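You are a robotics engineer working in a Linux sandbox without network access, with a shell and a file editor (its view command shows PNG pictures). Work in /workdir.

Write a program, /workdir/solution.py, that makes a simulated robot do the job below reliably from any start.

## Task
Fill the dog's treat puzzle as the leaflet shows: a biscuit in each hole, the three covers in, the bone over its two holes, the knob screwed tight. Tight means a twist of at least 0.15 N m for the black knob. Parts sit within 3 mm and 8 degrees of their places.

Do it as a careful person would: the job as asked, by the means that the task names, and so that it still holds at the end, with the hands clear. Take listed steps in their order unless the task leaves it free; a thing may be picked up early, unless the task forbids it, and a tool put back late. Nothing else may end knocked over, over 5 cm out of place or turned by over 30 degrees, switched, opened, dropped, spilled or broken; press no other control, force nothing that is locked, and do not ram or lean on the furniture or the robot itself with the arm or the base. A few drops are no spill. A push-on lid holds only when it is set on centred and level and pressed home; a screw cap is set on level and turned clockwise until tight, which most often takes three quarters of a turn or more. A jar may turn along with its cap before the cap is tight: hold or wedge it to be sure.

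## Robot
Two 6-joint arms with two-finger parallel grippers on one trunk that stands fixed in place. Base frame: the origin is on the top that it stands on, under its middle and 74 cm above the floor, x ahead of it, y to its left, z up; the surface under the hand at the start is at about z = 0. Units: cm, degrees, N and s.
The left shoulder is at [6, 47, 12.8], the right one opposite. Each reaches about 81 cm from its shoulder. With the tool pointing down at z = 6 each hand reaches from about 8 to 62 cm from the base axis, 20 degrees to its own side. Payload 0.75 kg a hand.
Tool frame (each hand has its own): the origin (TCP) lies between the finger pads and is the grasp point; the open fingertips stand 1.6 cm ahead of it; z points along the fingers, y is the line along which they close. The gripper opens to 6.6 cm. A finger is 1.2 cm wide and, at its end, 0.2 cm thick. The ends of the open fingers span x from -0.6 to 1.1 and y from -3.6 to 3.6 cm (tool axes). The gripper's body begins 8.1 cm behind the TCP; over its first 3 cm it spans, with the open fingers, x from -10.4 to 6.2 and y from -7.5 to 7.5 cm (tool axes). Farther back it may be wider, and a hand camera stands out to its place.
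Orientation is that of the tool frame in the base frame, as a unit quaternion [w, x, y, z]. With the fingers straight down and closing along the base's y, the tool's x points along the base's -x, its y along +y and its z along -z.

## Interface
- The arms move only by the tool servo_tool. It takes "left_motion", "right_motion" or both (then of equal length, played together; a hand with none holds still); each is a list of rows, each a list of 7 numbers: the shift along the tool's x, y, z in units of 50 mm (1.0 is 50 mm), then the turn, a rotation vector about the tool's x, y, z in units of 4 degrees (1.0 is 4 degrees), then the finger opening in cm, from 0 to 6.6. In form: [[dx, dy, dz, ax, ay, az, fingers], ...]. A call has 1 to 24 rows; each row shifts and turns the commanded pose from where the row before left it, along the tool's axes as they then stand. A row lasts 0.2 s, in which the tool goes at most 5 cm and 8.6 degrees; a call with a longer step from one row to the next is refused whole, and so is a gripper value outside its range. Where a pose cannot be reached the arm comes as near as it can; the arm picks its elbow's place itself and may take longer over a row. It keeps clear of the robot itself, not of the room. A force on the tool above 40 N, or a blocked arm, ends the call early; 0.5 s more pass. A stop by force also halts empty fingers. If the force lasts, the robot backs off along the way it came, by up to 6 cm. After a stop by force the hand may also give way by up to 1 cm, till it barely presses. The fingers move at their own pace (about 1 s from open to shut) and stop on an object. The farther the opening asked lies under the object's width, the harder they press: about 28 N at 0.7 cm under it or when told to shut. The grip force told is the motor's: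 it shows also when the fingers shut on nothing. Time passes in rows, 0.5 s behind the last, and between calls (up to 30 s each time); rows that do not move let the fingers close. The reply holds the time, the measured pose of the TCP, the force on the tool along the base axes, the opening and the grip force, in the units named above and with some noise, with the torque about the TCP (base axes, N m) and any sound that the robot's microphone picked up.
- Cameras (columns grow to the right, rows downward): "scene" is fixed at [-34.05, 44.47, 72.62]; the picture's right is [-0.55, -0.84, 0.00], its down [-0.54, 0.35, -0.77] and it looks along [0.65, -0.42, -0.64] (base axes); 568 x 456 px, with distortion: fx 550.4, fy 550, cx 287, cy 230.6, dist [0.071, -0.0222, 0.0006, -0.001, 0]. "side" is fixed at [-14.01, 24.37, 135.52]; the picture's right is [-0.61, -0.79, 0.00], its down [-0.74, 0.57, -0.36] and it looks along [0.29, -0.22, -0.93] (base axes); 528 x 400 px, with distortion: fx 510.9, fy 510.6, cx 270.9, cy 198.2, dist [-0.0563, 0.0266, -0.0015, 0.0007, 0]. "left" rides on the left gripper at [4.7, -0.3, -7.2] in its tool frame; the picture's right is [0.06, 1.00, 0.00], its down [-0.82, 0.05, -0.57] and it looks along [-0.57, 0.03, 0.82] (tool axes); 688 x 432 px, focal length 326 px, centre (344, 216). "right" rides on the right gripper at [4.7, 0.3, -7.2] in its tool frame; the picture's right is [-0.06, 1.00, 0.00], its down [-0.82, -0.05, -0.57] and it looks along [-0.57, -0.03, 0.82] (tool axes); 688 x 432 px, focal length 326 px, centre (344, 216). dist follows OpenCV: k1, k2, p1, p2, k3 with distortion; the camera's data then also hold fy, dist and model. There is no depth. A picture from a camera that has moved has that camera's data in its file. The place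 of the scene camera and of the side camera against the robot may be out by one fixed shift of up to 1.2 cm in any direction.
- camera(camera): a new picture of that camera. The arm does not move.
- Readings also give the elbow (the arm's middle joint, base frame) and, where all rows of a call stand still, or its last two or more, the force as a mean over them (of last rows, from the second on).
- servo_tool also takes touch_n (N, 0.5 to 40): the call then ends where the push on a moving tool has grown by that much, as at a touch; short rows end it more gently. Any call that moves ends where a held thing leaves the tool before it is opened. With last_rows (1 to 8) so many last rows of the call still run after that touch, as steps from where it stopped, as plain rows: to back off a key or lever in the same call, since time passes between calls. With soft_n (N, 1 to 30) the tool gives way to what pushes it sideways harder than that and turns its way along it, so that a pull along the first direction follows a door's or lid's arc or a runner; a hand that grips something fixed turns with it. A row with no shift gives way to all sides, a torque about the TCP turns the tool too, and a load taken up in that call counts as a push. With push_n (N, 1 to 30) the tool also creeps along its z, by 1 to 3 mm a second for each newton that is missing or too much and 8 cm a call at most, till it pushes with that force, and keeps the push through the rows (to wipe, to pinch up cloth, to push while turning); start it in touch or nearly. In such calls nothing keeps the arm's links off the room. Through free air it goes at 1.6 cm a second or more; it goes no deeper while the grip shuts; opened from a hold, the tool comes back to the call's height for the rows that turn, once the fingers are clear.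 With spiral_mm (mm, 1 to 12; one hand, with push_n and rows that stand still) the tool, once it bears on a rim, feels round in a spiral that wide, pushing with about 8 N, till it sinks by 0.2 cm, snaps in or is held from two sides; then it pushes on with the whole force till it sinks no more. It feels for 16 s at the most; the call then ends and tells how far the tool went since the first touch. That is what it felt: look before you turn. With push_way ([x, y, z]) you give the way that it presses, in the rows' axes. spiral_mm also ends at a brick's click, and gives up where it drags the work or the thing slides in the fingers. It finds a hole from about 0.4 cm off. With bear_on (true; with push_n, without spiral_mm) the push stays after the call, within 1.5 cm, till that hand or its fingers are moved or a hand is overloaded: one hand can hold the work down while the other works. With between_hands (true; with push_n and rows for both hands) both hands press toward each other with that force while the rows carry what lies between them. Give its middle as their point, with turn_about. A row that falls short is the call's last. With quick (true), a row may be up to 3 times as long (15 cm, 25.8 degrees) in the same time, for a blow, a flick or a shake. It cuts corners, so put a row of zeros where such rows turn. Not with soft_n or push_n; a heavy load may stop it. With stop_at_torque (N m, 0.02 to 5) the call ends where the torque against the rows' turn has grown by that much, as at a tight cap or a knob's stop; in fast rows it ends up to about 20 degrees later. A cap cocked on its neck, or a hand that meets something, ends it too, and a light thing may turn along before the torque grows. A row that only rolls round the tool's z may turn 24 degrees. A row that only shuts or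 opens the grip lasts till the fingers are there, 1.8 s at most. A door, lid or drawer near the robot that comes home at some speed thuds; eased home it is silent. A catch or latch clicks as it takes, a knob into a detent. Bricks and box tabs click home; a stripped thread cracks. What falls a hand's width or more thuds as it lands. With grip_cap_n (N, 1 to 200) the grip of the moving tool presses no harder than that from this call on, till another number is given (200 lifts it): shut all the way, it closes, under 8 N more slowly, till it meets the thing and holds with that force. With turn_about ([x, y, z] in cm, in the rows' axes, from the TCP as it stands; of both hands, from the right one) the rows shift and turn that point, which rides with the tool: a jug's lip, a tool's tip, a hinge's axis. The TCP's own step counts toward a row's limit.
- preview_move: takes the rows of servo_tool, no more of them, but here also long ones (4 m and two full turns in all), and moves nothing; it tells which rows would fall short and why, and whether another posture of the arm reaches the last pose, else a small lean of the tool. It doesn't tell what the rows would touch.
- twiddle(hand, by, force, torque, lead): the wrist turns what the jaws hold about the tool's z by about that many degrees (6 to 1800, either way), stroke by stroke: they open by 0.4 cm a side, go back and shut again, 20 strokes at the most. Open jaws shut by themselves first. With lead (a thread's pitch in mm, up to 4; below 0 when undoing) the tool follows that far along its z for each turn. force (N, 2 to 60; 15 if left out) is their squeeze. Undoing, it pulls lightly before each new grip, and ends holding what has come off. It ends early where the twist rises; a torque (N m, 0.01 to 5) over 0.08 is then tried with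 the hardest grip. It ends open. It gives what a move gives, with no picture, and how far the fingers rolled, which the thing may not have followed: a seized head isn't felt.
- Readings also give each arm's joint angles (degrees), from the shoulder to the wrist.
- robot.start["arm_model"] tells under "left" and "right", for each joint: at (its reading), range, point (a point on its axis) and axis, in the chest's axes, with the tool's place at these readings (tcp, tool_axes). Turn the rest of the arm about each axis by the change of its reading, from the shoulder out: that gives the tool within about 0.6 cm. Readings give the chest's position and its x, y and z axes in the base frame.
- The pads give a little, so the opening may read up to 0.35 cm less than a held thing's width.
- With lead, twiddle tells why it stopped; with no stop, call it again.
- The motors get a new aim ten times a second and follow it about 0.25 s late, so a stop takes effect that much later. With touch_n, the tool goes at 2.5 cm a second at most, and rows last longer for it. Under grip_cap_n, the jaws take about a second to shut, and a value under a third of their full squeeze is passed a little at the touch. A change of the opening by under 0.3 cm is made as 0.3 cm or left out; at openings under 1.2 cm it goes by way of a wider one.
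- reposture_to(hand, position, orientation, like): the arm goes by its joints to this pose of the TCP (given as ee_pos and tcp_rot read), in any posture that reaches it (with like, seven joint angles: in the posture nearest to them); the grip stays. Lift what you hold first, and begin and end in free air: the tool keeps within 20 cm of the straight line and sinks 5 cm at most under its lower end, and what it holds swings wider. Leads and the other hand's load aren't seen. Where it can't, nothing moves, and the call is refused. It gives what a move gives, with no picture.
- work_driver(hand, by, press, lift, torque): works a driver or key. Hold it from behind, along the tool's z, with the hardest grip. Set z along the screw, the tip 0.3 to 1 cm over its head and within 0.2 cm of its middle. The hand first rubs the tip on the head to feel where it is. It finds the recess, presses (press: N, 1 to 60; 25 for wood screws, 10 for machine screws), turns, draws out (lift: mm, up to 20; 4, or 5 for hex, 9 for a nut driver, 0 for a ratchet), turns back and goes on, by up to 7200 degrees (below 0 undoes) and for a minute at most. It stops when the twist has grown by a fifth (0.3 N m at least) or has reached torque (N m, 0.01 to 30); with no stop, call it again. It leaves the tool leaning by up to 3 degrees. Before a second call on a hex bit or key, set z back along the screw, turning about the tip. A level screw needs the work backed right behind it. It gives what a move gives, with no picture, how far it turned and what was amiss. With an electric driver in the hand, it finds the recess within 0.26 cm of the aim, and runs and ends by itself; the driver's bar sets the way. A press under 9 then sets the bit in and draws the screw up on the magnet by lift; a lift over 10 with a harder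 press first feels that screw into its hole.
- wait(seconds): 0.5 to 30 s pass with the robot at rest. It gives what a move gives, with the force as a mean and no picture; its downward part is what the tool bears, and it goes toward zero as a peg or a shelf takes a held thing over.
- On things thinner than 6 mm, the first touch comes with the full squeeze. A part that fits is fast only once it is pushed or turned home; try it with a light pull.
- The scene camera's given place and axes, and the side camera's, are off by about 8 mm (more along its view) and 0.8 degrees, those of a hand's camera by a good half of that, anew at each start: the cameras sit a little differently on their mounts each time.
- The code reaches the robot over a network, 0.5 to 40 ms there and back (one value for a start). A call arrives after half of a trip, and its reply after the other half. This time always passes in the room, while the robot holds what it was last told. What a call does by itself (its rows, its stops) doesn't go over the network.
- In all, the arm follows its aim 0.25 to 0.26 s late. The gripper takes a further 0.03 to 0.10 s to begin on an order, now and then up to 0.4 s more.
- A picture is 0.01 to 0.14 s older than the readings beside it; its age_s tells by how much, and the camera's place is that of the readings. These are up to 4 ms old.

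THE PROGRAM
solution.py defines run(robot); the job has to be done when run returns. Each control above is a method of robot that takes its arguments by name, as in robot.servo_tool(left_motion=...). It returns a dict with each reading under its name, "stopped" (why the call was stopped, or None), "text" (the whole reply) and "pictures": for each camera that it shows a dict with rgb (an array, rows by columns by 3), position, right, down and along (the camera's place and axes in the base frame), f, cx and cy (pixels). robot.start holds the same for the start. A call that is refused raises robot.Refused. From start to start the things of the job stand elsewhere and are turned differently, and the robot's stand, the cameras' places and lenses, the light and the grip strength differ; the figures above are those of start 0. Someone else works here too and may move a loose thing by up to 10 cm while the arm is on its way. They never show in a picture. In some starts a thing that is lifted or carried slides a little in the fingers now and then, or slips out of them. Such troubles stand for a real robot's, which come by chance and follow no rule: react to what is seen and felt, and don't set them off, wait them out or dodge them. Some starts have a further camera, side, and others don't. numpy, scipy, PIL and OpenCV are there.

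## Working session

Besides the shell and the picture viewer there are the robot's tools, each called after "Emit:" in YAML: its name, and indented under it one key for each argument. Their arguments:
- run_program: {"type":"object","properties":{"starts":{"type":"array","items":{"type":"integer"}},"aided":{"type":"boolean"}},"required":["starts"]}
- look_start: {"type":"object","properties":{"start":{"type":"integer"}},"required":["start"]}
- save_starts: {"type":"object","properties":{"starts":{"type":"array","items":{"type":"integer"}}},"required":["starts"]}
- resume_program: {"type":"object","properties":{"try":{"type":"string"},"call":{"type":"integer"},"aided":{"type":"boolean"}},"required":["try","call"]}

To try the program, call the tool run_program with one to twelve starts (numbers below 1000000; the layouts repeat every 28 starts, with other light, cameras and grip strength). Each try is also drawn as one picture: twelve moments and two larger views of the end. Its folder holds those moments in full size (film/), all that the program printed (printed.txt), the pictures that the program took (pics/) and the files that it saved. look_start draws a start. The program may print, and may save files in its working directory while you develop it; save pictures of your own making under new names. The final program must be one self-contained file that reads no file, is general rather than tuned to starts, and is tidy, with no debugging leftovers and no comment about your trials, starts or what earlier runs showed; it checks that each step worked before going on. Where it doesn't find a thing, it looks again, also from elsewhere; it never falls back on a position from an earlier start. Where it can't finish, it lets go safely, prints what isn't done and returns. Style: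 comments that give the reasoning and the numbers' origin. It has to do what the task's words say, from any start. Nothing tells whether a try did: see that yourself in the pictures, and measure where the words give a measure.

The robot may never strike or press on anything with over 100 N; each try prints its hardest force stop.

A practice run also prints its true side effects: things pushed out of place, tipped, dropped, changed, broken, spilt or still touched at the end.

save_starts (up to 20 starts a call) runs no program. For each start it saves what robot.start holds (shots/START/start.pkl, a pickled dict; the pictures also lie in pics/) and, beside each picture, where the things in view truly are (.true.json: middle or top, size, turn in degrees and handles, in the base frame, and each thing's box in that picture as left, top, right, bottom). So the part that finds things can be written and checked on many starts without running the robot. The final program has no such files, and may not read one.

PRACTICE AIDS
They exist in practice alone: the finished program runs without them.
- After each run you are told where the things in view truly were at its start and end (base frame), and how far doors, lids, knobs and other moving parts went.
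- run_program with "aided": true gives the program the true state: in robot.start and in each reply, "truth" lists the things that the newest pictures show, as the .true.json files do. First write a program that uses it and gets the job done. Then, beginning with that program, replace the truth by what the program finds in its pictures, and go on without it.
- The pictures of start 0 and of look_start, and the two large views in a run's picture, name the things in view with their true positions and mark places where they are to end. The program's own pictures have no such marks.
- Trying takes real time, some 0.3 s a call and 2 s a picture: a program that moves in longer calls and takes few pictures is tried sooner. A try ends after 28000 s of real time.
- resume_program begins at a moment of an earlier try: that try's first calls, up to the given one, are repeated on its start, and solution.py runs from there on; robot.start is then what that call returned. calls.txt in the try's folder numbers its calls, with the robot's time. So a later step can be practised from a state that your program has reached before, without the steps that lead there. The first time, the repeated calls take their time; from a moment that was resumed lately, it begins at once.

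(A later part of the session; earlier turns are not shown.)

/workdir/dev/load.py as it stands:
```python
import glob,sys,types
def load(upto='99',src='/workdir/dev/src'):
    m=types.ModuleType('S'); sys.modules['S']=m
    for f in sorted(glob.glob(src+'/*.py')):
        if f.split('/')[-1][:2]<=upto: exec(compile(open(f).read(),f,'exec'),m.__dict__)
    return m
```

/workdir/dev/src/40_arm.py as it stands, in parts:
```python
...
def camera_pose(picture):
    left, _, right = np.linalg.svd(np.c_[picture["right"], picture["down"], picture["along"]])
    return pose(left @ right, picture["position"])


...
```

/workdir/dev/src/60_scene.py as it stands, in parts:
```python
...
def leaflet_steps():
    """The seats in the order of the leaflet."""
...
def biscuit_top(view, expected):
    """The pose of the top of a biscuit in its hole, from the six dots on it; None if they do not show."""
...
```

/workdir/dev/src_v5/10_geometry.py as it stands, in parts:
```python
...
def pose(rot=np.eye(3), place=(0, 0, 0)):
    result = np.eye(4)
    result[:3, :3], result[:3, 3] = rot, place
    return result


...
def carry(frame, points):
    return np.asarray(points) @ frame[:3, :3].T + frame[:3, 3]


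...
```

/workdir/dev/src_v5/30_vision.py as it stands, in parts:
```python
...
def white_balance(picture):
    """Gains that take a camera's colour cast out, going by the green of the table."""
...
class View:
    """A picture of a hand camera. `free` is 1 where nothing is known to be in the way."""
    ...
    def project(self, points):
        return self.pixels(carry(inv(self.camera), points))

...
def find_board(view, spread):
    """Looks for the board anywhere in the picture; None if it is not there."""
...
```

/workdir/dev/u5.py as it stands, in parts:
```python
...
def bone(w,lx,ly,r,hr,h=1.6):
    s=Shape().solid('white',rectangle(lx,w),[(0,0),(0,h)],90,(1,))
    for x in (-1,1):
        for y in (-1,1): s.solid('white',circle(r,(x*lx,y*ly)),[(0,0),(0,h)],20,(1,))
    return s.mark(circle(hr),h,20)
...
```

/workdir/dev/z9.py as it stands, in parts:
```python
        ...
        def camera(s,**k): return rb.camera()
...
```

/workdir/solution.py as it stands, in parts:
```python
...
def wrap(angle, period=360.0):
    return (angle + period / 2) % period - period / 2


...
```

Emit:
run_program:
  starts: [600,601,602,603,604,605,606,607,608,609,610,611]

```text
start 600: the program ran to its end; ended at 701 s after 462 calls; force stops 0; side effects: none; picture: runs/047_start600/film.png
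truly, at the start (base frame, cm): treat puzzle board middle [34.9, 6.6, 3.2], turned -96.0 degrees; round dog biscuit middle [8.2, 14.2, 0.8], turned -141.0 degrees; round dog biscuit middle [13.7, 19.1, 0.8], turned -125.0 degrees; round dog biscuit middle [35.6, 29.9, 0.8], turned 30.0 degrees; round dog biscuit middle [27.0, 26.7, 0.8], turned -63.0 degrees; round dog biscuit middle [10.3, 33.3, 0.8], turned -178.0 degrees; round cover middle [6.5, -10.3, 1.7], turned -77.0 degrees; square cover middle [34.2, -31.0, 1.7], turned 89.0 degrees; triangle cover middle [16.3, -6.9, 1.7], turned -92.0 degrees; wooden bone middle [39.1, 50.8, 0.8], turned 73.0 degrees; black knob middle [45.4, -25.4, 1.1], turned 55.0 degrees; leaflet middle [59.0, 6.3, 13.3], turned -88.0 degrees
truly, at the end (base frame, cm): treat puzzle board middle [34.9, 6.7, 3.2], turned -96.0 degrees; round dog biscuit middle [31.6, 16.2, 1.8], turned -136.0 degrees; round dog biscuit middle [40.4, 11.0, 1.8], turned -102.0 degrees; round dog biscuit middle [30.8, 7.1, 1.8], turned 2.0 degrees; round dog biscuit middle [29.3, -2.0, 1.8], turned -71.0 degrees; round dog biscuit middle [39.4, 1.5, 1.8], turned -46.0 degrees; round cover middle [31.6, 16.2, 4.4], turned -52.0 degrees; square cover middle [30.7, 7.0, 4.4], turned 84.0 degrees; triangle cover middle [29.7, -2.0, 4.4], turned -95.0 degrees; wooden bone middle [39.9, 6.2, 4.3], turned -96.0 degrees; black knob middle [39.9, 6.2, 6.1], turned -32.0 degrees; leaflet middle [59.0, 6.3, 13.3], turned -88.0 degrees
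biscuit under the round cover: the biscuit is not where it was
Done: all parts sit in their places and the knob is tight.

start 601: the program ran to its end; ended at 687 s after 456 calls; force stops 0; side effects: none; picture: runs/047_start601/film.png
truly, at the start (base frame, cm): treat puzzle board middle [25.3, -4.1, 3.2], turned -177.0 degrees; round dog biscuit middle [7.7, 26.3, 0.8], turned 157.0 degrees; round dog biscuit middle [40.6, 23.8, 0.8], turned 131.0 degrees; round dog biscuit middle [19.6, 24.6, 0.8], turned -153.0 degrees; round dog biscuit middle [37.7, 13.3, 0.8], turned -49.0 degrees; round dog biscuit middle [43.4, 14.2, 0.8], turned -39.0 degrees; round cover middle [40.8, -46.9, 1.7], turned 134.0 degrees; square cover middle [32.2, -21.4, 1.7], turned 70.0 degrees; triangle cover middle [28.5, -34.4, 1.7], turned -50.0 degrees; wooden bone middle [30.8, 31.6, 0.8], turned -178.0 degrees; black knob middle [13.2, -27.7, 1.1], turned 159.0 degrees; leaflet middle [58.4, -11.5, 13.3], turned -83.0 degrees
truly, at the end (base frame, cm): treat puzzle board middle [25.3, -4.2, 3.2], turned -178.0 degrees; round dog biscuit middle [20.7, -9.4, 1.8], turned 169.0 degrees; round dog biscuit middle [25.1, 0.0, 1.8], turned -162.0 degrees; round dog biscuit middle [16.0, 0.3, 1.8], turned -76.0 degrees; round dog biscuit middle [30.2, -8.9, 1.8], turned -56.0 degrees; round cover middle [34.3, 0.4, 4.4], turned -164.0 degrees; square cover middle [25.1, 0.0, 4.4], turned 93.0 degrees; triangle cover middle [16.2, 0.5, 4.4], turned -58.0 degrees; wooden bone middle [25.5, -9.2, 4.3], turned 3.0 degrees; black knob middle [25.5, -9.2, 6.1], turned 115.0 degrees; leaflet middle [58.4, -11.5, 13.3], turned -83.0 degrees
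Done: all parts sit in their places and the knob is tight.

start 602: the program ran to its end; ended at 645 s after 423 calls; force stops 0; side effects: none; picture: runs/047_start602/film.png
truly, at the start (base frame, cm): treat puzzle board middle [25.3, 12.3, 3.2], turned -92.0 degrees; round dog biscuit middle [18.2, 44.9, 0.8], turned -94.0 degrees; round dog biscuit middle [16.9, 39.7, 0.8], turned 126.0 degrees; round dog biscuit middle [6.0, 19.8, 0.8], turned -153.0 degrees; round dog biscuit middle [12.6, 32.4, 0.8], turned -23.0 degrees; round dog biscuit middle [21.5, 33.0, 0.8], turned -85.0 degrees; round cover middle [10.5, 13.1, 1.7], turned 176.0 degrees; square cover middle [24.4, -24.4, 1.7], turned 12.0 degrees; triangle cover middle [29.2, -13.7, 1.7], turned -51.0 degrees; wooden bone middle [24.8, 44.4, 0.8], turned -90.0 degrees; black knob middle [5.8, -25.3, 1.1], turned -6.0 degrees; leaflet middle [56.1, 13.4, 13.3], turned -88.0 degrees
truly, at the end (base frame, cm): treat puzzle board middle [25.3, 12.4, 3.2], turned -92.0 degrees; round dog biscuit middle [30.3, 17.1, 1.8], turned -132.0 degrees; round dog biscuit middle [29.9, 7.4, 1.8], turned 115.0 degrees; round dog biscuit middle [20.2, 3.4, 1.8], turned -133.0 degrees; round dog biscuit middle [21.5, 21.7, 1.8], turned -14.0 degrees; round dog biscuit middle [21.1, 12.4, 1.8], turned -105.0 degrees; round cover middle [21.3, 21.7, 4.4], turned -165.0 degrees; square cover middle [21.0, 12.5, 4.4], turned -2.0 degrees; triangle cover middle [20.6, 3.3, 4.4], turned -92.0 degrees; wooden bone middle [30.3, 12.2, 4.3], turned -91.0 degrees; black knob middle [30.3, 12.2, 6.1], turned -148.0 degrees; leaflet middle [56.1, 13.4, 13.3], turned -88.0 degrees
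Done: all parts sit in their places and the knob is tight.

start 603: the program ran to its end; ended at 640 s after 421 calls; force stops 0; side effects: none; picture: runs/047_start603/film.png
truly, at the start (base frame, cm): treat puzzle board middle [23.3, 6.0, 3.2], turned -174.0 degrees; round dog biscuit middle [18.0, 23.1, 0.8], turned -31.0 degrees; round dog biscuit middle [18.3, 42.2, 0.8], turned -2.0 degrees; round dog biscuit middle [14.4, 36.7, 0.8], turned -82.0 degrees; round dog biscuit middle [34.7, 44.4, 0.8], turned 33.0 degrees; round dog biscuit middle [43.6, 27.7, 0.8], turned 66.0 degrees; round cover middle [46.2, -29.1, 1.7], turned 26.0 degrees; square cover middle [34.2, -30.7, 1.7], turned 39.0 degrees; triangle cover middle [33.1, -15.5, 1.7], turned 138.0 degrees; wooden bone middle [36.3, 26.8, 0.8], turned -86.0 degrees; black knob middle [18.3, -27.3, 1.1], turned 50.0 degrees; leaflet middle [63.3, 6.5, 13.3], turned -84.0 degrees
truly, at the end (base frame, cm): treat puzzle board middle [23.3, 6.0, 3.2], turned -174.0 degrees; round dog biscuit middle [32.0, 11.1, 1.8], turned -22.0 degrees; round dog biscuit middle [19.1, 0.4, 1.8], turned -52.0 degrees; round dog biscuit middle [28.5, 1.5, 1.8], turned -115.0 degrees; round dog biscuit middle [22.9, 10.3, 1.8], turned -31.0 degrees; round dog biscuit middle [13.6, 9.9, 1.8], turned 25.0 degrees; round cover middle [32.0, 11.0, 4.4], turned 72.0 degrees; square cover middle [22.9, 10.1, 4.4], turned 95.0 degrees; triangle cover middle [13.7, 9.4, 4.4], turned -174.0 degrees; wooden bone middle [23.8, 1.0, 4.3], turned 5.0 degrees; black knob middle [23.8, 1.0, 6.1], turned 43.0 degrees
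Done: all parts sit in their places and the knob is tight.

start 604: the program ran to its end; ended at 705 s after 456 calls; force stops 0; side effects: none; picture: runs/047_start604/film.png
truly, at the start (base frame, cm): treat puzzle board middle [24.3, -4.3, 3.2], turned -91.0 degrees; round dog biscuit middle [25.3, 22.3, 0.8], turned 64.0 degrees; round dog biscuit middle [45.8, 27.3, 0.8], turned -91.0 degrees; round dog biscuit middle [10.8, -1.0, 0.8], turned 132.0 degrees; round dog biscuit middle [32.8, 19.9, 0.8], turned 26.0 degrees; round dog biscuit middle [17.9, 31.4, 0.8], turned -166.0 degrees; round cover middle [30.6, -36.9, 1.7], turned -6.0 degrees; square cover middle [3.8, -32.0, 1.7], turned 174.0 degrees; triangle cover middle [2.4, -11.4, 1.7], turned 104.0 degrees; wooden bone middle [5.3, 28.0, 0.8], turned 90.0 degrees; black knob middle [39.5, 2.0, 1.1], turned -172.0 degrees; leaflet middle [56.8, -0.3, 13.3], turned -86.0 degrees
truly, at the end (base frame, cm): treat puzzle board middle [24.3, -4.2, 3.2], turned -90.0 degrees; round dog biscuit middle [20.1, -4.1, 1.8], turned 45.0 degrees; round dog biscuit middle [29.3, -8.7, 1.8], turned -127.0 degrees; round dog biscuit middle [19.4, -13.3, 1.8], turned 146.0 degrees; round dog biscuit middle [20.1, 5.1, 1.8], turned 173.0 degrees; round cover middle [20.1, 5.0, 4.4], turned 54.0 degrees; square cover middle [20.1, -4.1, 4.4], turned 180.0 degrees; triangle cover middle [20.0, -13.3, 4.4], turned -90.0 degrees; wooden bone middle [29.3, -4.2, 4.3], turned 89.0 degrees; black knob middle [29.3, -4.2, 6.1], turned 150.0 degrees
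biscuit under the triangle cover: the biscuit is not where it was
Done: all parts sit in their places and the knob is tight.

start 605: the program ran to its end; ended at 729 s after 453 calls; force stops 0; side effects: none; picture: runs/047_start605/film.png
truly, at the start (base frame, cm): treat puzzle board middle [28.3, 5.4, 3.2], turned 1.0 degrees; round dog biscuit middle [51.5, 34.0, 0.8], turned -86.0 degrees; round dog biscuit middle [9.0, 24.0, 0.8], turned -180.0 degrees; round dog biscuit middle [44.0, 31.0, 0.8], turned 50.0 degrees; round dog biscuit middle [20.3, 28.4, 0.8], turned 98.0 degrees; round dog biscuit middle [39.4, 39.5, 0.8], turned 165.0 degrees; round cover middle [35.7, -19.3, 1.7], turned -77.0 degrees; square cover middle [33.2, -38.4, 1.7], turned -54.0 degrees; triangle cover middle [17.8, -18.8, 1.7], turned 114.0 degrees; wooden bone middle [35.9, 27.6, 0.8], turned -100.0 degrees; black knob middle [49.9, -30.7, 1.1], turned 32.0 degrees; leaflet middle [58.6, 2.8, 13.3], turned -99.0 degrees
truly, at the end (base frame, cm): treat puzzle board middle [28.2, 5.4, 3.2], turned 2.0 degrees; round dog biscuit middle [28.3, 1.3, 1.8], turned -148.0 degrees; round dog biscuit middle [32.9, 10.6, 1.8], turned -176.0 degrees; round dog biscuit middle [23.4, 10.3, 1.8], turned 4.0 degrees; round dog biscuit middle [37.6, 0.9, 1.8], turned 89.0 degrees; round dog biscuit middle [19.2, 1.0, 1.8], turned 91.0 degrees; round cover middle [19.1, 1.0, 4.4], turned -36.0 degrees; square cover middle [28.4, 1.3, 4.4], turned 2.0 degrees; triangle cover middle [37.2, 0.7, 4.4], turned 122.0 degrees; wooden bone middle [28.1, 10.4, 4.3], turned 3.0 degrees; black knob middle [28.1, 10.4, 6.1], turned 63.0 degrees
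first biscuit under the bone: the biscuit is not where it was
Done: all parts sit in their places and the knob is tight.

start 606: the program ran to its end; ended at 666 s after 429 calls; force stops 0; side effects: none; picture: runs/047_start606/film.png
truly, at the start (base frame, cm): treat puzzle board middle [31.5, 2.3, 3.2], turned -82.0 degrees; round dog biscuit middle [39.8, 25.6, 0.8], turned -111.0 degrees; round dog biscuit middle [19.1, 29.6, 0.8], turned 138.0 degrees; round dog biscuit middle [46.0, 39.1, 0.8], turned 36.0 degrees; round dog biscuit middle [40.7, 30.6, 0.8], turned -5.0 degrees; round dog biscuit middle [34.9, 38.3, 0.8], turned -101.0 degrees; round cover middle [25.4, -22.9, 1.7], turned 62.0 degrees; square cover middle [7.8, -26.5, 1.7], turned 122.0 degrees; triangle cover middle [12.6, -1.3, 1.7], turned 15.0 degrees; wooden bone middle [2.9, 23.2, 0.8], turned 137.0 degrees; black knob middle [29.4, -31.9, 1.1], turned 134.0 degrees; leaflet middle [61.3, 2.9, 13.3], turned -99.0 degrees
truly, at the end (base frame, cm): treat puzzle board middle [31.5, 2.2, 3.2], turned -82.0 degrees; round dog biscuit middle [26.0, 10.8, 1.8], turned -141.0 degrees; round dog biscuit middle [35.8, 7.7, 1.8], turned 140.0 degrees; round dog biscuit middle [37.1, -1.8, 1.8], turned -5.0 degrees; round dog biscuit middle [27.4, 1.7, 1.8], turned -49.0 degrees; round dog biscuit middle [28.0, -7.5, 1.8], turned -162.0 degrees; round cover middle [26.0, 10.7, 4.4], turned 80.0 degrees; square cover middle [27.3, 1.6, 4.4], turned 98.0 degrees; triangle cover middle [28.5, -7.5, 4.4], turned -82.0 degrees; wooden bone middle [36.5, 2.9, 4.3], turned 98.0 degrees; black knob middle [36.5, 2.9, 6.1], turned 142.0 degrees
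triangle cover: the triangle cover is not where it was
triangle cover: the triangle cover is not where it was
Done: all parts sit in their places and the knob is tight.

start 607: the program ran to its end; ended at 605 s after 404 calls; force stops 0; side effects: none; picture: runs/047_start607/film.png
truly, at the start (base frame, cm): treat puzzle board middle [19.4, -4.4, 3.2], turned -105.0 degrees; round dog biscuit middle [23.1, 29.6, 0.8], turned 175.0 degrees; round dog biscuit middle [37.4, 47.2, 0.8], turned 99.0 degrees; round dog biscuit middle [19.7, 23.0, 0.8], turned 36.0 degrees; round dog biscuit middle [7.8, 17.8, 0.8], turned 148.0 degrees; round dog biscuit middle [20.2, 16.0, 0.8], turned -90.0 degrees; round cover middle [24.8, -27.3, 1.7], turned -140.0 degrees; square cover middle [35.3, -28.4, 1.7], turned 109.0 degrees; triangle cover middle [20.6, -36.1, 1.7], turned -108.0 degrees; wooden bone middle [36.1, 24.5, 0.8], turned -42.0 degrees; black knob middle [43.3, -19.2, 1.1], turned 47.0 degrees; leaflet middle [63.1, 15.2, 13.3], turned -91.0 degrees
truly, at the end (base frame, cm): treat puzzle board middle [19.4, -4.4, 3.2], turned -106.0 degrees; round dog biscuit middle [25.4, -1.1, 1.8], turned 148.0 degrees; round dog biscuit middle [22.9, -10.3, 1.8], turned 26.0 degrees; round dog biscuit middle [15.4, -3.2, 1.8], turned 26.0 degrees; round dog biscuit middle [17.8, 5.6, 1.8], turned 161.0 degrees; round dog biscuit middle [12.3, -12.0, 1.8], turned -105.0 degrees; round cover middle [17.8, 5.6, 4.4], turned -106.0 degrees; square cover middle [15.3, -3.2, 4.4], turned 165.0 degrees; triangle cover middle [12.7, -12.1, 4.4], turned -105.0 degrees; wooden bone middle [24.2, -5.8, 4.3], turned -105.0 degrees; black knob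 middle [24.2, -5.8, 6.1], turned 60.0 degrees; leaflet middle [63.1, 15.2, 13.3], turned -91.0 degrees
biscuit under the triangle cover: the biscuit is not where it was
Done: all parts sit in their places and the knob is tight.

start 608: the program ran to its end; ended at 629 s after 431 calls; force stops 0; side effects: none; picture: runs/047_start608/film.png
truly, at the start (base frame, cm): treat puzzle board middle [32.2, 3.7, 3.2], turned -93.0 degrees; round dog biscuit middle [12.2, 3.6, 0.8], turned -42.0 degrees; round dog biscuit middle [38.4, 25.9, 0.8], turned -39.0 degrees; round dog biscuit middle [47.8, 23.2, 0.8], turned -75.0 degrees; round dog biscuit middle [13.0, 25.2, 0.8], turned 57.0 degrees; round dog biscuit middle [32.0, 25.1, 0.8], turned -114.0 degrees; round cover middle [45.0, -19.5, 1.7], turned -54.0 degrees; square cover middle [30.9, -34.7, 1.7], turned 76.0 degrees; triangle cover middle [21.7, -26.7, 1.7], turned -26.0 degrees; wooden bone middle [34.0, 44.8, 0.8], turned -44.0 degrees; black knob middle [15.5, -6.9, 1.1], turned 54.0 degrees; leaflet middle [64.2, 10.4, 13.3], turned -88.0 degrees
truly, at the end (base frame, cm): treat puzzle board middle [32.1, 3.8, 3.2], turned -93.0 degrees; round dog biscuit middle [26.8, -5.1, 1.8], turned 10.0 degrees; round dog biscuit middle [27.9, 4.0, 1.8], turned -74.0 degrees; round dog biscuit middle [36.8, -1.3, 1.8], turned -108.0 degrees; round dog biscuit middle [37.3, 8.4, 1.8], turned 72.0 degrees; round dog biscuit middle [28.3, 13.4, 1.8], turned -131.0 degrees; round cover middle [28.4, 13.2, 4.4], turned -31.0 degrees; square cover middle [27.9, 4.0, 4.4], turned 87.0 degrees; triangle cover middle [26.6, -4.6, 4.4], turned 27.0 degrees; wooden bone middle [37.1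, 3.5, 4.3], turned -93.0 degrees; black knob middle [37.1, 3.6, 6.1], turned 62.0 degrees; leaflet middle [64.2, 10.4, 13.3], turned -88.0 degrees
Done: all parts sit in their places and the knob is tight.

start 609: the program ran to its end; ended at 691 s after 424 calls; force stops 0; side effects: none; picture: runs/047_start609/film.png
truly, at the start (base frame, cm): treat puzzle board middle [22.3, -5.2, 3.2], turned 169.0 degrees; round dog biscuit middle [35.1, 11.2, 0.8], turned 110.0 degrees; round dog biscuit middle [41.9, 8.1, 0.8], turned -100.0 degrees; round dog biscuit middle [22.4, 13.3, 0.8], turned -109.0 degrees; round dog biscuit middle [41.3, 35.3, 0.8], turned -58.0 degrees; round dog biscuit middle [18.3, 32.6, 0.8], turned 140.0 degrees; round cover middle [28.9, -31.3, 1.7], turned 122.0 degrees; square cover middle [42.4, -36.4, 1.7], turned -146.0 degrees; triangle cover middle [25.3, -47.8, 1.7], turned 71.0 degrees; wooden bone middle [33.2, 23.9, 0.8], turned 39.0 degrees; black knob middle [12.6, -21.3, 1.1], turned 149.0 degrees; leaflet middle [59.1, -10.1, 13.3], turned -91.0 degrees
truly, at the end (base frame, cm): treat puzzle board middle [22.3, -5.3, 3.2], turned 169.0 degrees; round dog biscuit middle [26.0, -11.0, 1.8], turned 91.0 degrees; round dog biscuit middle [16.7, -9.2, 1.8], turned -119.0 degrees; round dog biscuit middle [14.2, 1.2, 1.8], turned -131.0 degrees; round dog biscuit middle [23.1, -1.2, 1.8], turned -105.0 degrees; round dog biscuit middle [32.2, -3.1, 1.8], turned 129.0 degrees; round cover middle [32.1, -3.0, 4.4], turned 151.0 degrees; square cover middle [23.1, -1.2, 4.4], turned -102.0 degrees; triangle cover middle [14.0, 0.7, 4.4], turned 169.0 degrees; wooden bone middle [21.3, -10.2,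 4.3], turned -11.0 degrees; black knob middle [21.3, -10.2, 6.1], turned 155.0 degrees; leaflet middle [59.1, -10.1, 13.3], turned -91.0 degrees
knob: the knob is not where it was
Done: all parts sit in their places and the knob is tight.

start 610: the program ran to its end; ended at 670 s after 430 calls; force stops 0; side effects: none; picture: runs/047_start610/film.png
truly, at the start (base frame, cm): treat puzzle board middle [29.0, 0.2, 3.2], turned 179.0 degrees; round dog biscuit middle [9.2, 33.4, 0.8], turned -105.0 degrees; round dog biscuit middle [47.4, 22.8, 0.8], turned -96.0 degrees; round dog biscuit middle [34.2, 19.8, 0.8], turned 74.0 degrees; round dog biscuit middle [21.7, 22.1, 0.8], turned 147.0 degrees; round dog biscuit middle [27.7, 25.5, 0.8], turned 91.0 degrees; round cover middle [39.2, -18.5, 1.7], turned 157.0 degrees; square cover middle [21.7, -19.0, 1.7], turned -53.0 degrees; triangle cover middle [20.2, -35.1, 1.7], turned 19.0 degrees; wooden bone middle [33.9, 40.8, 0.8], turned -48.0 degrees; black knob middle [12.7, -21.1, 1.1], turned -83.0 degrees; leaflet middle [62.4, 10.9, 13.3], turned -91.0 degrees
truly, at the end (base frame, cm): treat puzzle board middle [29.0, 0.2, 3.2], turned 179.0 degrees; round dog biscuit middle [24.0, -4.6, 1.8], turned -18.0 degrees; round dog biscuit middle [33.7, -4.9, 1.8], turned -146.0 degrees; round dog biscuit middle [19.9, 5.2, 1.8], turned 74.0 degrees; round dog biscuit middle [38.2, 4.2, 1.8], turned 142.0 degrees; round dog biscuit middle [29.0, 4.4, 1.8], turned 68.0 degrees; round cover middle [38.2, 4.1, 4.4], turned 174.0 degrees; square cover middle [29.0, 4.3, 4.4], turned -92.0 degrees; triangle cover middle [19.4, 5.3, 4.4], turned 59.0 degrees; wooden bone middle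 [28.8, -4.8, 4.3], turned -1.0 degrees; black knob middle [28.9, -4.8, 6.1], turned -120.0 degrees; leaflet middle [62.4, 10.9, 13.3], turned -91.0 degrees
biscuit under the triangle cover: the biscuit is not where it was
biscuit under the triangle cover: the biscuit is not where it was
Done: all parts sit in their places and the knob is tight.

start 611: the program ran to its end; ended at 595 s after 387 calls; force stops 0; side effects: none; picture: runs/047_start611/film.png
truly, at the start (base frame, cm): treat puzzle board middle [28.6, 2.9, 3.2], turned -96.0 degrees; round dog biscuit middle [23.8, 22.4, 0.8], turned -157.0 degrees; round dog biscuit middle [29.8, 32.1, 0.8], turned -96.0 degrees; round dog biscuit middle [28.0, 42.9, 0.8], turned 6.0 degrees; round dog biscuit middle [36.5, 21.6, 0.8], turned 11.0 degrees; round dog biscuit middle [18.0, 27.0, 0.8], turned 23.0 degrees; round cover middle [44.4, -13.1, 1.7], turned 5.0 degrees; square cover middle [24.4, -23.8, 1.7], turned -36.0 degrees; triangle cover middle [34.1, -32.3, 1.7], turned 172.0 degrees; wooden bone middle [43.3, 37.5, 0.8], turned -10.0 degrees; black knob middle [9.5, 3.0, 1.1], turned -20.0 degrees; leaflet middle [62.6, 5.9, 13.3], turned -82.0 degrees
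truly, at the end (base frame, cm): treat puzzle board middle [28.6, 3.0, 3.2], turned -96.0 degrees; round dog biscuit middle [24.4, 3.4, 1.8], turned -172.0 degrees; round dog biscuit middle [34.0, 7.3, 1.8], turned -121.0 degrees; round dog biscuit middle [25.3, 12.6, 1.8], turned -44.0 degrees; round dog biscuit middle [22.8, -5.7, 1.8], turned -13.0 degrees; round dog biscuit middle [33.0, -2.2, 1.8], turned 22.0 degrees; round cover middle [25.3, 12.5, 4.4], turned 38.0 degrees; square cover middle [24.4, 3.4, 4.4], turned -5.0 degrees; triangle cover middle [23.4, -5.7, 4.4], turned -96.0 degrees; wooden bone middle [33.5, 2.5, 4.3], turned -96.0 degrees; black knob middle [33.5, 2.5, 6.1], turned -118.0 degrees
Done: all parts sit in their places and the knob is tight.
```

```bash
cd /workdir; cat > dev/endchk.py <<'E'
import numpy as np,sys
def chk(name,b,bis,rd,sq,tr,bone,knob):
    c,s=np.cos(np.radians(b[2])),np.sin(np.radians(b[2])); W=lambda x,y:np.array([b[0]+c*x-s*y,b[1]+s*x+c*y]); wrap=lambda a,p:(a+p/2)%p-p/2
    holes=[W(-9.2,-4.2),W(0,-4.2),W(9.2,-4.8),W(-4.8,5),W(4.8,5)]
    d=lambda p,q:np.linalg.norm(np.array(p[:2])-q)*10
    a=np.radians(tr[2]+90); t=np.array(tr[:2])-.475*np.array([np.cos(a),np.sin(a)])
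    print(name,'biscuits',len(bis),'worst %.1f'%max(min(d(p,h) for h in holes) for p in bis),'| round %.1f square %.1f/%.0f tri %.1f/%.0f bone %.1f/%.0f knob %.1f'%(d(rd,holes[0]),d(sq,holes[1]),wrap(sq[2]-b[2],90),d(t,holes[2]),wrap(tr[2]-b[2],120),d(bone,W(0,5)),wrap(bone[2]-b[2],180),d(knob,W(0,5))))
if __name__=='__main__':
  chk(600,(34.9,6.7,-96),[(31.6,16.2),(40.4,11),(30.8,7.1),(29.3,-2),(39.4,1.5)],(31.6,16.2),(30.7,7,84),(29.7,-2,-95),(39.9,6.2,-96),(39.9,6.2))
  chk(601,(25.3,-4.2,-178),[(20.7,-9.4),(25.1,0),(16,.3),(30.2,-8.9)],(34.3,.4),(25.1,0,93),(16.2,.5,-58),(25.5,-9.2,3),(25.5,-9.2))
  chk(602,(25.3,12.4,-92),[(30.3,17.1),(29.9,7.4),(20.2,3.4),(21.5,21.7),(21.1,12.4)],(21.3,21.7),(21,12.5,-2),(20.6,3.3,-92),(30.3,12.2,-91),(30.3,12.2))
  chk(603,(23.3,6,-174),[(32,11.1),(19.1,.4),(28.5,1.5),(22.9,10.3),(13.6,9.9)],(32,11),(22.9,10.1,95),(13.7,9.4,-174),(23.8,1,5),(23.8,1))
  chk(604,(24.3,-4.2,-90),[(20.1,-4.1),(29.3,-8.7),(19.4,-13.3),(20.1,5.1)],(20.1,5),(20.1,-4.1,180),(20,-13.3,-90),(29.3,-4.2,89),(29.3,-4.2))
  chk(605,(28.2,5.4,2),[(28.3,1.3),(32.9,10.6),(23.4,10.3),(37.6,.9),(19.2,1)],(19.1,1),(28.4,1.3,2),(37.2,.7,122),(28.1,10.4,3),(28.1,10.4))
  chk(606,(31.5,2.2,-82),[(26,10.8),(35.8,7.7),(37.1,-1.8),(27.4,1.7),(28,-7.5)],(26,10.7),(27.3,1.6,98),(28.5,-7.5,-82),(36.5,2.9,98),(36.5,2.9))
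  chk(607,(19.4,-4.4,-106),[(25.4,-1.1),(22.9,-10.3),(15.4,-3.2),(17.8,5.6),(12.3,-12)],(17.8,5.6),(15.3,-3.2,165),(12.7,-12.1,-105),(24.2,-5.8,-105),(24.2,-5.8))
  chk(608,(32.1,3.8,-93),[(26.8,-5.1),(27.9,4),(36.8,-1.3),(37.3,8.4),(28.3,13.4)],(28.4,13.2),(27.9,4,87),(26.6,-4.6,27),(37.1,3.5,-93),(37.1,3.6))
  chk(609,(22.3,-5.3,169),[(26,-11),(16.7,-9.2),(14.2,1.2),(23.1,-1.2),(32.2,-3.1)],(32.1,-3),(23.1,-1.2,-102),(14,.7,169),(21.3,-10.2,-11),(21.3,-10.2))
  chk(610,(29,.2,179),[(24,-4.6),(33.7,-4.9),(19.9,5.2),(38.2,4.2),(29,4.4)],(38.2,4.1),(29,4.3,-92),(19.4,5.3,59),(28.8,-4.8,-1),(28.9,-4.8))
  chk(611,(28.6,3,-96),[(24.4,3.4),(34,7.3),(25.3,12.6),(22.8,-5.7),(33,-2.2)],(25.3,12.5),(24.4,3.4,-5),(23.4,-5.7,-96),(33.5,2.5,-96),(33.5,2.5))
E
python dev/endchk.py; ls runs/047_start604 runs/047_start604/film; ls runs/047_start604/pics | wc -l
```

```text
600 biscuits 5 worst 1.5 | round 1.2 square 1.4/0 tri 0.6/1 bone 0.4/0 knob 0.4
601 biscuits 4 worst 1.5 | round 0.9 square 0.5/1 tri 1.4/0 bone 0.3/1 knob 0.3
602 biscuits 5 worst 2.3 | round 1.3 square 1.1/0 tri 0.8/0 bone 0.3/1 knob 0.3
603 biscuits 5 worst 1.4 | round 1.4 square 0.9/-1 tri 0.6/0 bone 0.4/-1 knob 0.4
604 biscuits 4 worst 3.0 | round 0.0 square 1.0/0 tri 1.0/0 bone 0.0/-1 knob 0.0
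605 biscuits 5 worst 1.9 | round 1.3 square 1.1/0 tri 0.5/0 bone 0.7/1 knob 0.7
606 biscuits 5 worst 1.0 | round 0.7 square 0.4/0 tri 0.1/0 bone 0.5/0 knob 0.5
607 biscuits 5 worst 1.4 | round 1.0 square 0.8/1 tri 0.6/1 bone 0.2/1 knob 0.2
608 biscuits 5 worst 2.1 | round 0.1 square 0.2/0 tri 1.1/0 bone 0.4/0 knob 0.6
609 biscuits 5 worst 1.8 | round 0.7 square 0.2/-1 tri 0.9/0 bone 0.5/0 knob 0.5
610 biscuits 5 worst 1.6 | round 1.6 square 1.2/-1 tri 1.3/0 bone 1.1/0 knob 0.1
611 biscuits 5 worst 1.2 | round 1.2 square 0.5/1 tri 0.6/0 bone 0.8/0 knob 0.8
runs/047_start604:
calls.txt
film
film.png
pics
printed.txt
solution.py

runs/047_start604/film:
00_0s.png
01_32s.png
02_57s.png
03_110s.png
04_137s.png
05_170s.png
06_212s.png
07_267s.png
08_337s.png
09_468s.png
10_585s.png
11_705s.png
188
```

View /workdir/runs/047_start604/film.png

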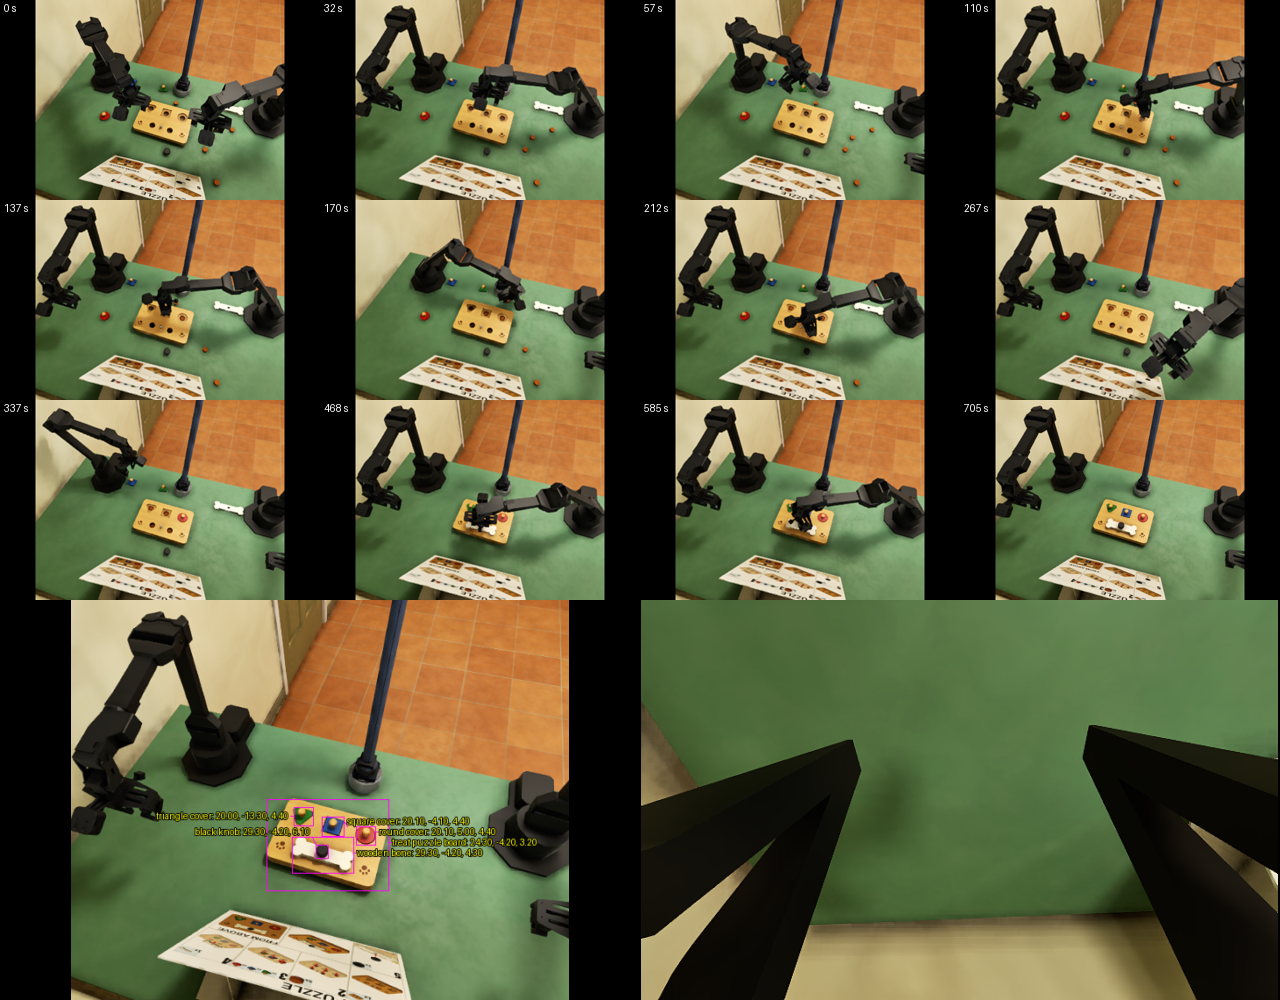

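```bash
cd /workdir/dev; cat c11.py; grep -n "^BISCUIT\|def biscuit_shape" -A3 src/25_things.py; for r in 042 045 046; do OMP_NUM_THREADS=1 python c11.py $r 2>&1 | tail -14; done; python - <<'E'
import cv2,glob,numpy as np
ims=[]
for r,k in (('604','07'),('604','08'),('601','06'),('601','07')):
    f=glob.glob('/workdir/runs/047_start%s/film/%s_*'%(r,k))[0]; im=cv2.imread(f); h,w=im.shape[:2]
    c=cv2.resize(im[int(.38*h):int(.85*h),int(.25*w):int(.85*w)],None,fx=2.2,fy=2.2,interpolation=cv2.INTER_CUBIC); cv2.putText(c,r+' '+f.split('/')[-1],(5,20),0,.6,(255,255,255),2); ims.append(c)
cv2.imwrite('/workdir/view/m2.png',np.vstack([np.hstack(ims[:2]),np.hstack(ims[2:])]))
E
```

```text
"""biscuit offsets from the hole's middle: dots' ray cut with the known height; and by the truth"""
import glob,re,sys,numpy as np,harness,pickle
from load import load
S=load(); out=[]
for d in sorted(sum((glob.glob('/workdir/runs/%s_*'%a) for a in sys.argv[1:]),[])):
    rb=harness.Replay(d); row=[]; held=None
    for l in open(d+'/out.txt'):
        m=re.match(r'#(\d+) +lower .* miss \[ *(\S+) +(\S+) +(\S+) *\] F (.*)',l)
        if m: held=(float(m[2]),float(m[3]),m[5])
        m=re.match(r'#(\d+) +seat_miss _ (.*biscuit.*) -> ',l)
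        if not m: continue
        n=int(m[1]); job=harness.restore(S,rb,d+'/st/%d.pkl'%n); rb.i=n-1; a=job.arms[rb.log[n-1][1]['camera']=='right']; v=a.look().view()
        seat=next(s for s in job.scene.seats if s.name==m[2]); flat=job.scene.board@seat.local; top=S.biscuit_top(v,flat)
        if top is None: row.append('none'); continue
        p=v.on_plane(v.project(top[None,:3,3]),flat[2,3]+1.5)[0]; off=(p-flat[:3,3])[:2]
        tr=rb.log[n-1][2]['truth']; B=[t for t in tr if 'puzzle' in t['name']]; bs=[t for t in tr if 'biscuit' in t['name']]; toff=np.full(2,np.nan)
        if B and bs:
            h=(S.upright(*B[0]['centre'][:2],0,B[0]['yaw'])@seat.local)[:2,3]; toff=min((np.array(t['centre'][:2])-h for t in bs),key=np.linalg.norm)
        tool=a.tool; R=np.c_[S.unit(tool[:2,0]),S.unit(tool[:2,1])]
        out.append((d[-3:],n,seat.rim,off@R,toff@R,np.array(held[:2])@R,np.degrees(np.arccos(-tool[2,2])),held[2])); row.append('%.2f(%.2f)'%(np.linalg.norm(off),np.linalg.norm(toff)))
    print(d[-3:],*row)
pickle.dump(out,open('/tmp/bis.pkl','wb'))
r=np.array([np.linalg.norm(o[3]) for o in out]); print(np.histogram(r,np.arange(0,.45,.04))[0])
for o in out:
    if np.linalg.norm(o[3])>.24: print(o[0],o[1],o[2],'seen',o[3],'true',o[4],'short',o[5],'tilt %.0f'%o[6],o[7])
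48:def biscuit_shape():
49-    profile = [(0.13, 0), (0, 0.13), (0, 1.31), (0.13, 1.5)]
50-    return Shape().solid("biscuit", circle(1.2), profile, 32, creases=(2, 3))
51-
--
54:BISCUIT = Kind("biscuit", biscuit_shape(), "biscuit", 0, width=2.4, tips=0.65, squeeze=12)
55-ROUND_COVER = cover_kind("round cover", "red", circle(2.6), 0)
56-SQUARE_COVER = cover_kind("square cover", "blue", rectangle(2.4, 2.4), 90)
57-TRIANGLE_COVER = cover_kind("triangle cover", "green", blunt_triangle(2.0, 2.95), 120)
--
60:BISCUIT_DOTS = at_height(circle(0.55, count=6), 0)
61-KINDS = (ROUND_COVER, SQUARE_COVER, TRIANGLE_COVER, BONE, KNOB, BISCUIT)
62-
63-# The board's frame has its origin in the middle of the top face, x along its length and y
337 0.05(0.09) 0.06(0.13) 0.12(0.06) 0.00(0.09) 0.06(0.07)
338 0.11(0.09) 0.04(0.11) 0.07(0.12) 0.01(0.04) 0.18(0.17)
339 0.06(0.07) 0.15(0.15) 0.06(0.09) 0.10(0.02) 0.14(0.07)
340 0.08(0.09) 0.10(0.06) 0.07(0.18) 0.10(0.07) 0.06(0.10)
341 0.06(0.05) 0.21(0.18) 0.09(0.09) 0.05(0.04) 0.10(0.15)
342 0.10(0.14) 0.05(0.00) 0.08(0.14) 0.22(0.10) 0.15(0.22)
343 0.03(0.10) 0.08(0.12) 0.04(0.09) 0.06(0.09) 0.24(0.24)
344 0.11(0.15) 0.10(0.08) 0.07(0.03) 0.06(0.03) 0.13(0.15)
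345 0.08(0.04) 0.07(0.09) 0.13(0.10) 0.05(0.16) 0.10(0.09)
346 0.08(0.09) 0.08(0.06) 0.04(0.14) 0.25(0.21) 0.08(0.06)
347 0.14(0.14) 0.12(0.05) 0.12(0.19) 0.15(0.14) 0.21(0.26)
[ 5 21 18  9  2  3  2  0  0  0  0]
343 169 0 seen [0.18 0.16] true [0.12 0.21] short [0.06 0.06] tilt 24 [ 2.3 -4.3  1.8]
346 137 0 seen [-0.24 -0.08] true [-0.19 -0.09] short [0.06 0.03] tilt 1 [ 0.7 -1.3  3.3]
320 0.07(0.12) 0.08(0.09) 0.07(0.08) 0.14(0.15) 0.09(0.12)
322 0.06(0.09) 0.04(0.05) 0.11(0.03) 0.20(0.25) 0.24(0.17)
325 0.14(0.10) 0.02(0.12) 0.16(0.14) 0.06(0.11) 0.05(0.02)
406 0.14(0.16) 0.11(0.05) 0.09(0.09) 0.13(0.13) none none 0.05(0.15)
409 0.01(0.14) 0.09(0.07) 0.06(0.10) 0.07(0.02) 0.04(0.02)
412 0.08(0.13) 0.07(0.08) 0.07(0.18) 0.03(0.05) 0.10(0.07)
[ 4 12  7  5  1  0  1  0  0  0  0]
322 153 0 seen [0.24 0.04] true [0.16 0.06] short [ 0.05 -0.04] tilt 16 [ 2.9 -2.4  2. ]
406 0.04(0.09) 0.10(0.05) 0.07(0.11) 0.08(0.07) 0.09(0.04)
409 0.03(0.05) 0.15(0.12) 0.07(0.04) 0.06(0.02) 0.09(0.02)
500 0.12(0.16) 0.05(0.05) 0.08(0.11) 0.05(0.04) 0.07(0.08)
501 0.04(0.07) 0.09(0.08) 0.06(0.06) 0.14(0.20) 0.06(0.14)
502 0.15(0.16) 0.09(0.06) 0.03(0.03) 0.05(0.05) 0.18(0.16)
503 0.03(0.02) 0.07(0.15) 0.08(0.05) 0.04(0.07) 0.02(0.09)
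504 0.08(0.09) 0.07(0.06) 0.08(0.10) 0.03(0.07) 0.12(0.14)
t95 0.05(0.06) 0.13(0.12) 0.23(0.33) 0.06(0.07) 0.06(0.04)
[ 5 21  7  5  1  1  0  0  0  0  0]
```

View /workdir/view/m2.png

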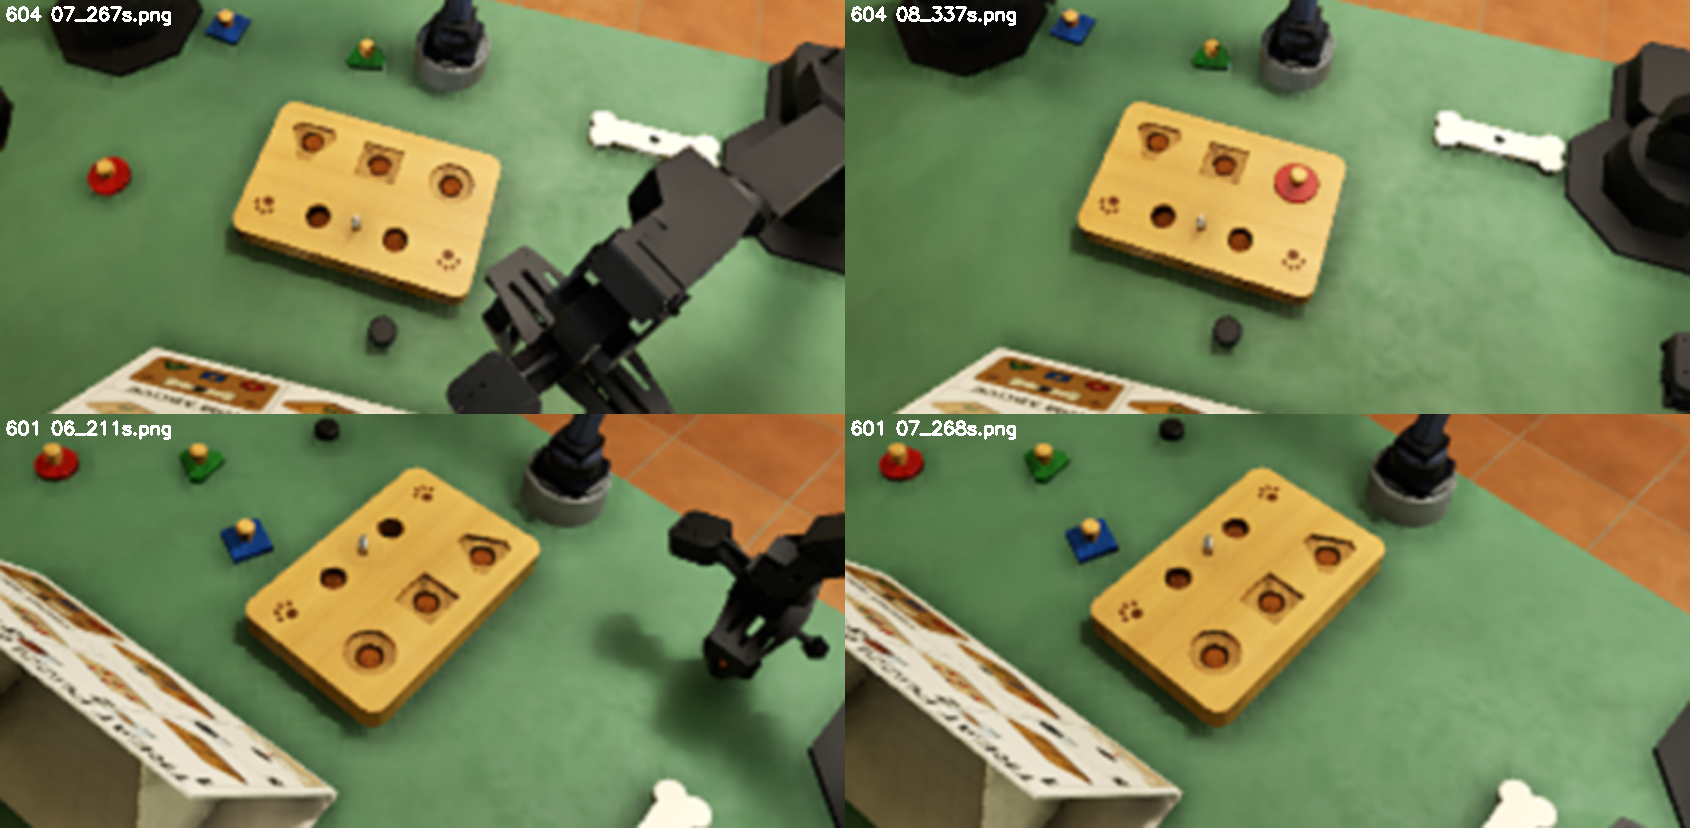

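```bash
cd /workdir/dev; ls ../runs/047_start604/pics | head -6; cat ../runs/047_start604/pics/$(ls ../runs/047_start604/pics | grep json | sed -n 30p); grep -n "def find_board" -A28 src/30_vision.py; grep -n "^class View" -A22 src/30_vision.py
```

```text
000_left.json
000_left.png
000_right.json
000_right.png
000_scene.json
000_scene.png
{"position": [18.6, -0.74, 16.7], "right": [0.9225, 0.386, 0.0074], "down": [0.3204, -0.7762, 0.5429], "along": [0.2153, -0.4985, -0.8397], "f": 326.4, "cx": 344.0, "cy": 216.0, "age_s": 0.022}202:def find_board(view, spread):
203-    """Looks for the board anywhere in the picture; None if it is not there."""
204-    cell = 0.5
205-    xs, ys = np.arange(-25, 85, cell), np.arange(-75, 75, cell)
206-    ground = at_height(np.stack(np.meshgrid(xs, ys), -1).reshape(-1, 2), BOARD_TOP)
207-    pixels = view.project(ground).reshape(len(ys), len(xs), 2)
208-    wood, free = pick_pixels(view.maps["wood"], pixels), pick_pixels(view.free, pixels)
209-    if (wood * free).sum() * cell**2 < 30:
210-        return None
211-    # Seen from straight above, wood should fill the outline and end there, and holes be dark.
212-    light = -pick_pixels(view.maps["dark"], pixels)
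213-    bright = ramp(light - np.percentile(light[wood * free > 0.5], 70), -0.9, -0.3)
214-    plan = (wood * (0.4 + 0.6 * bright) - 0.45) * free
215-    template = np.zeros((88, 88), np.float32)
216-    template[19:69, 9:79] = -1
217-    template[25:63, 15:73] = 1
218-    for x, y in PLAIN_HOLES + tuple(centre for centre, _ in RECESSES.values()):
219-        cv2.circle(template, (round(43.5 + x / cell), round(43.5 + y / cell)), 3, -2, -1)
220-    peaks = []
221-    for yaw in range(0, 360, 6):
222-        turned = cv2.warpAffine(template, cv2.getRotationMatrix2D((43.5, 43.5), -yaw, 1), (88, 88))
223-        _, height, _, (column, row) = cv2.minMaxLoc(cv2.matchTemplate(plan, turned, cv2.TM_CCORR))
224-        peaks.append((height, upright(xs[column] + 43.5 * cell, ys[row] + 43.5 * cell, BOARD_TOP, yaw)))
225-    fits = [fit_shape(view, BOARD, placed, spread, reaches=(14, 12, 9, 6, 4, 2, 2))
226-            for _, placed in sorted(peaks, key=lambda peak: -peak[0])[:8]]
227-    best = max(fits, key=lambda fit: fit.count * fit.score)
228-    return best if best.score > 0.7 and best.count > 110 else None
48:class View:
49-    """A picture of a hand camera. `free` is 1 where nothing is known to be in the way."""
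50-
51-    def __init__(self, picture, camera, balance):
52-        rgb = cv2.GaussianBlur(picture["rgb"] * balance, (0, 0), 0.7)
53-        self.maps = colour_maps(rgb)
54-        self.shade = np.sqrt(rgb + 2)  # evens out the contrast of dark and of light things
55-        self.camera = camera
56-        self.focal = picture["f"]
57-        self.centre = np.array([picture["cx"], picture["cy"]]) - 0.5
58-        self.free = np.ones(rgb.shape[:2], np.float32)
59-
60-    def pixels(self, points):
61-        """Pixels of points that are given in the camera's frame."""
62-        return points[..., :2] / np.maximum(points[..., 2:], 0.3) * self.focal + self.centre
63-
64-    def project(self, points):
65-        return self.pixels(carry(inv(self.camera), points))
66-
67-    def on_plane(self, pixels, height):
68-        rays = at_height((pixels - self.centre) / self.focal, 1) @ self.camera[:3, :3].T
69-        eye = self.camera[:3, 3]
70-        return eye + rays * ((height - eye[2]) / np.minimum(rays[:, 2:], -1e-3))
```

```bash
cd /workdir/dev; cat > c14.py <<'E'
"""biscuit offsets (mm) from a standalone run's own pictures: board and dots fitted in the same picture"""
import sys,glob,json,numpy as np,cv2
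from load import load
S=load()
for d in sys.argv[1:]:
    bal={}; res=[[] for _ in range(5)]
    for f in sorted(glob.glob(d+'/pics/*_left.json')+glob.glob(d+'/pics/*_right.json')):
        p=json.load(open(f)); p['rgb']=cv2.imread(f[:-4]+'png')[...,::-1]; side=f.split('_')[-1]
        bal.setdefault(side,S.white_balance(p)); k=int(f.split('/')[-1][:3])
        if k<19 or k>62 or p['position'][2]>24: continue
        v=S.View(p,S.camera_pose(p),bal[side]); v.free[:]=cv2.erode((v.maps['black']<.9).astype(np.uint8)|(np.arange(432)[:,None]<215),np.ones((5,5)))
        fit=S.find_board(v,[3,3,2,5,5,5])
        if fit is None: continue
        for i,seat in enumerate(S.leaflet_steps()[:5]):
            flat=fit.pose@seat.local; px=v.project(flat[None,:3,3])[0]
            if not(20<px[0]<668 and 20<px[1]<412): continue
            top=S.biscuit_top(v,flat)
            if top is None: continue
            e,t=S.carry(S.inv(flat),np.array([v.camera[:3,3],top[:3,3]])); q=e+(t-e)*(1.5-e[2])/(t-e)[2]
            res[i].append(q[:2]*10)
    print(d[-3:],*['%.1f(n%d)'%(np.linalg.norm(np.median(r,0)),len(r)) if r else '-' for r in res],flush=True)
E
(OMP_NUM_THREADS=1 timeout 500 python c14.py ../runs/047_start60[0-5] & OMP_NUM_THREADS=1 timeout 500 python c14.py ../runs/047_start60[6-9] ../runs/047_start61[01]; wait) | sort
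```

```text
600 - - - - -
601 - - - - -
602 - - - - -
603 - - - - -
604 - - - - -
605 - - - - -
606 - - - - -
607 - - - - -
608 - - - - -
609 - - - - -
610 - - - - -
611 - - - - -
```

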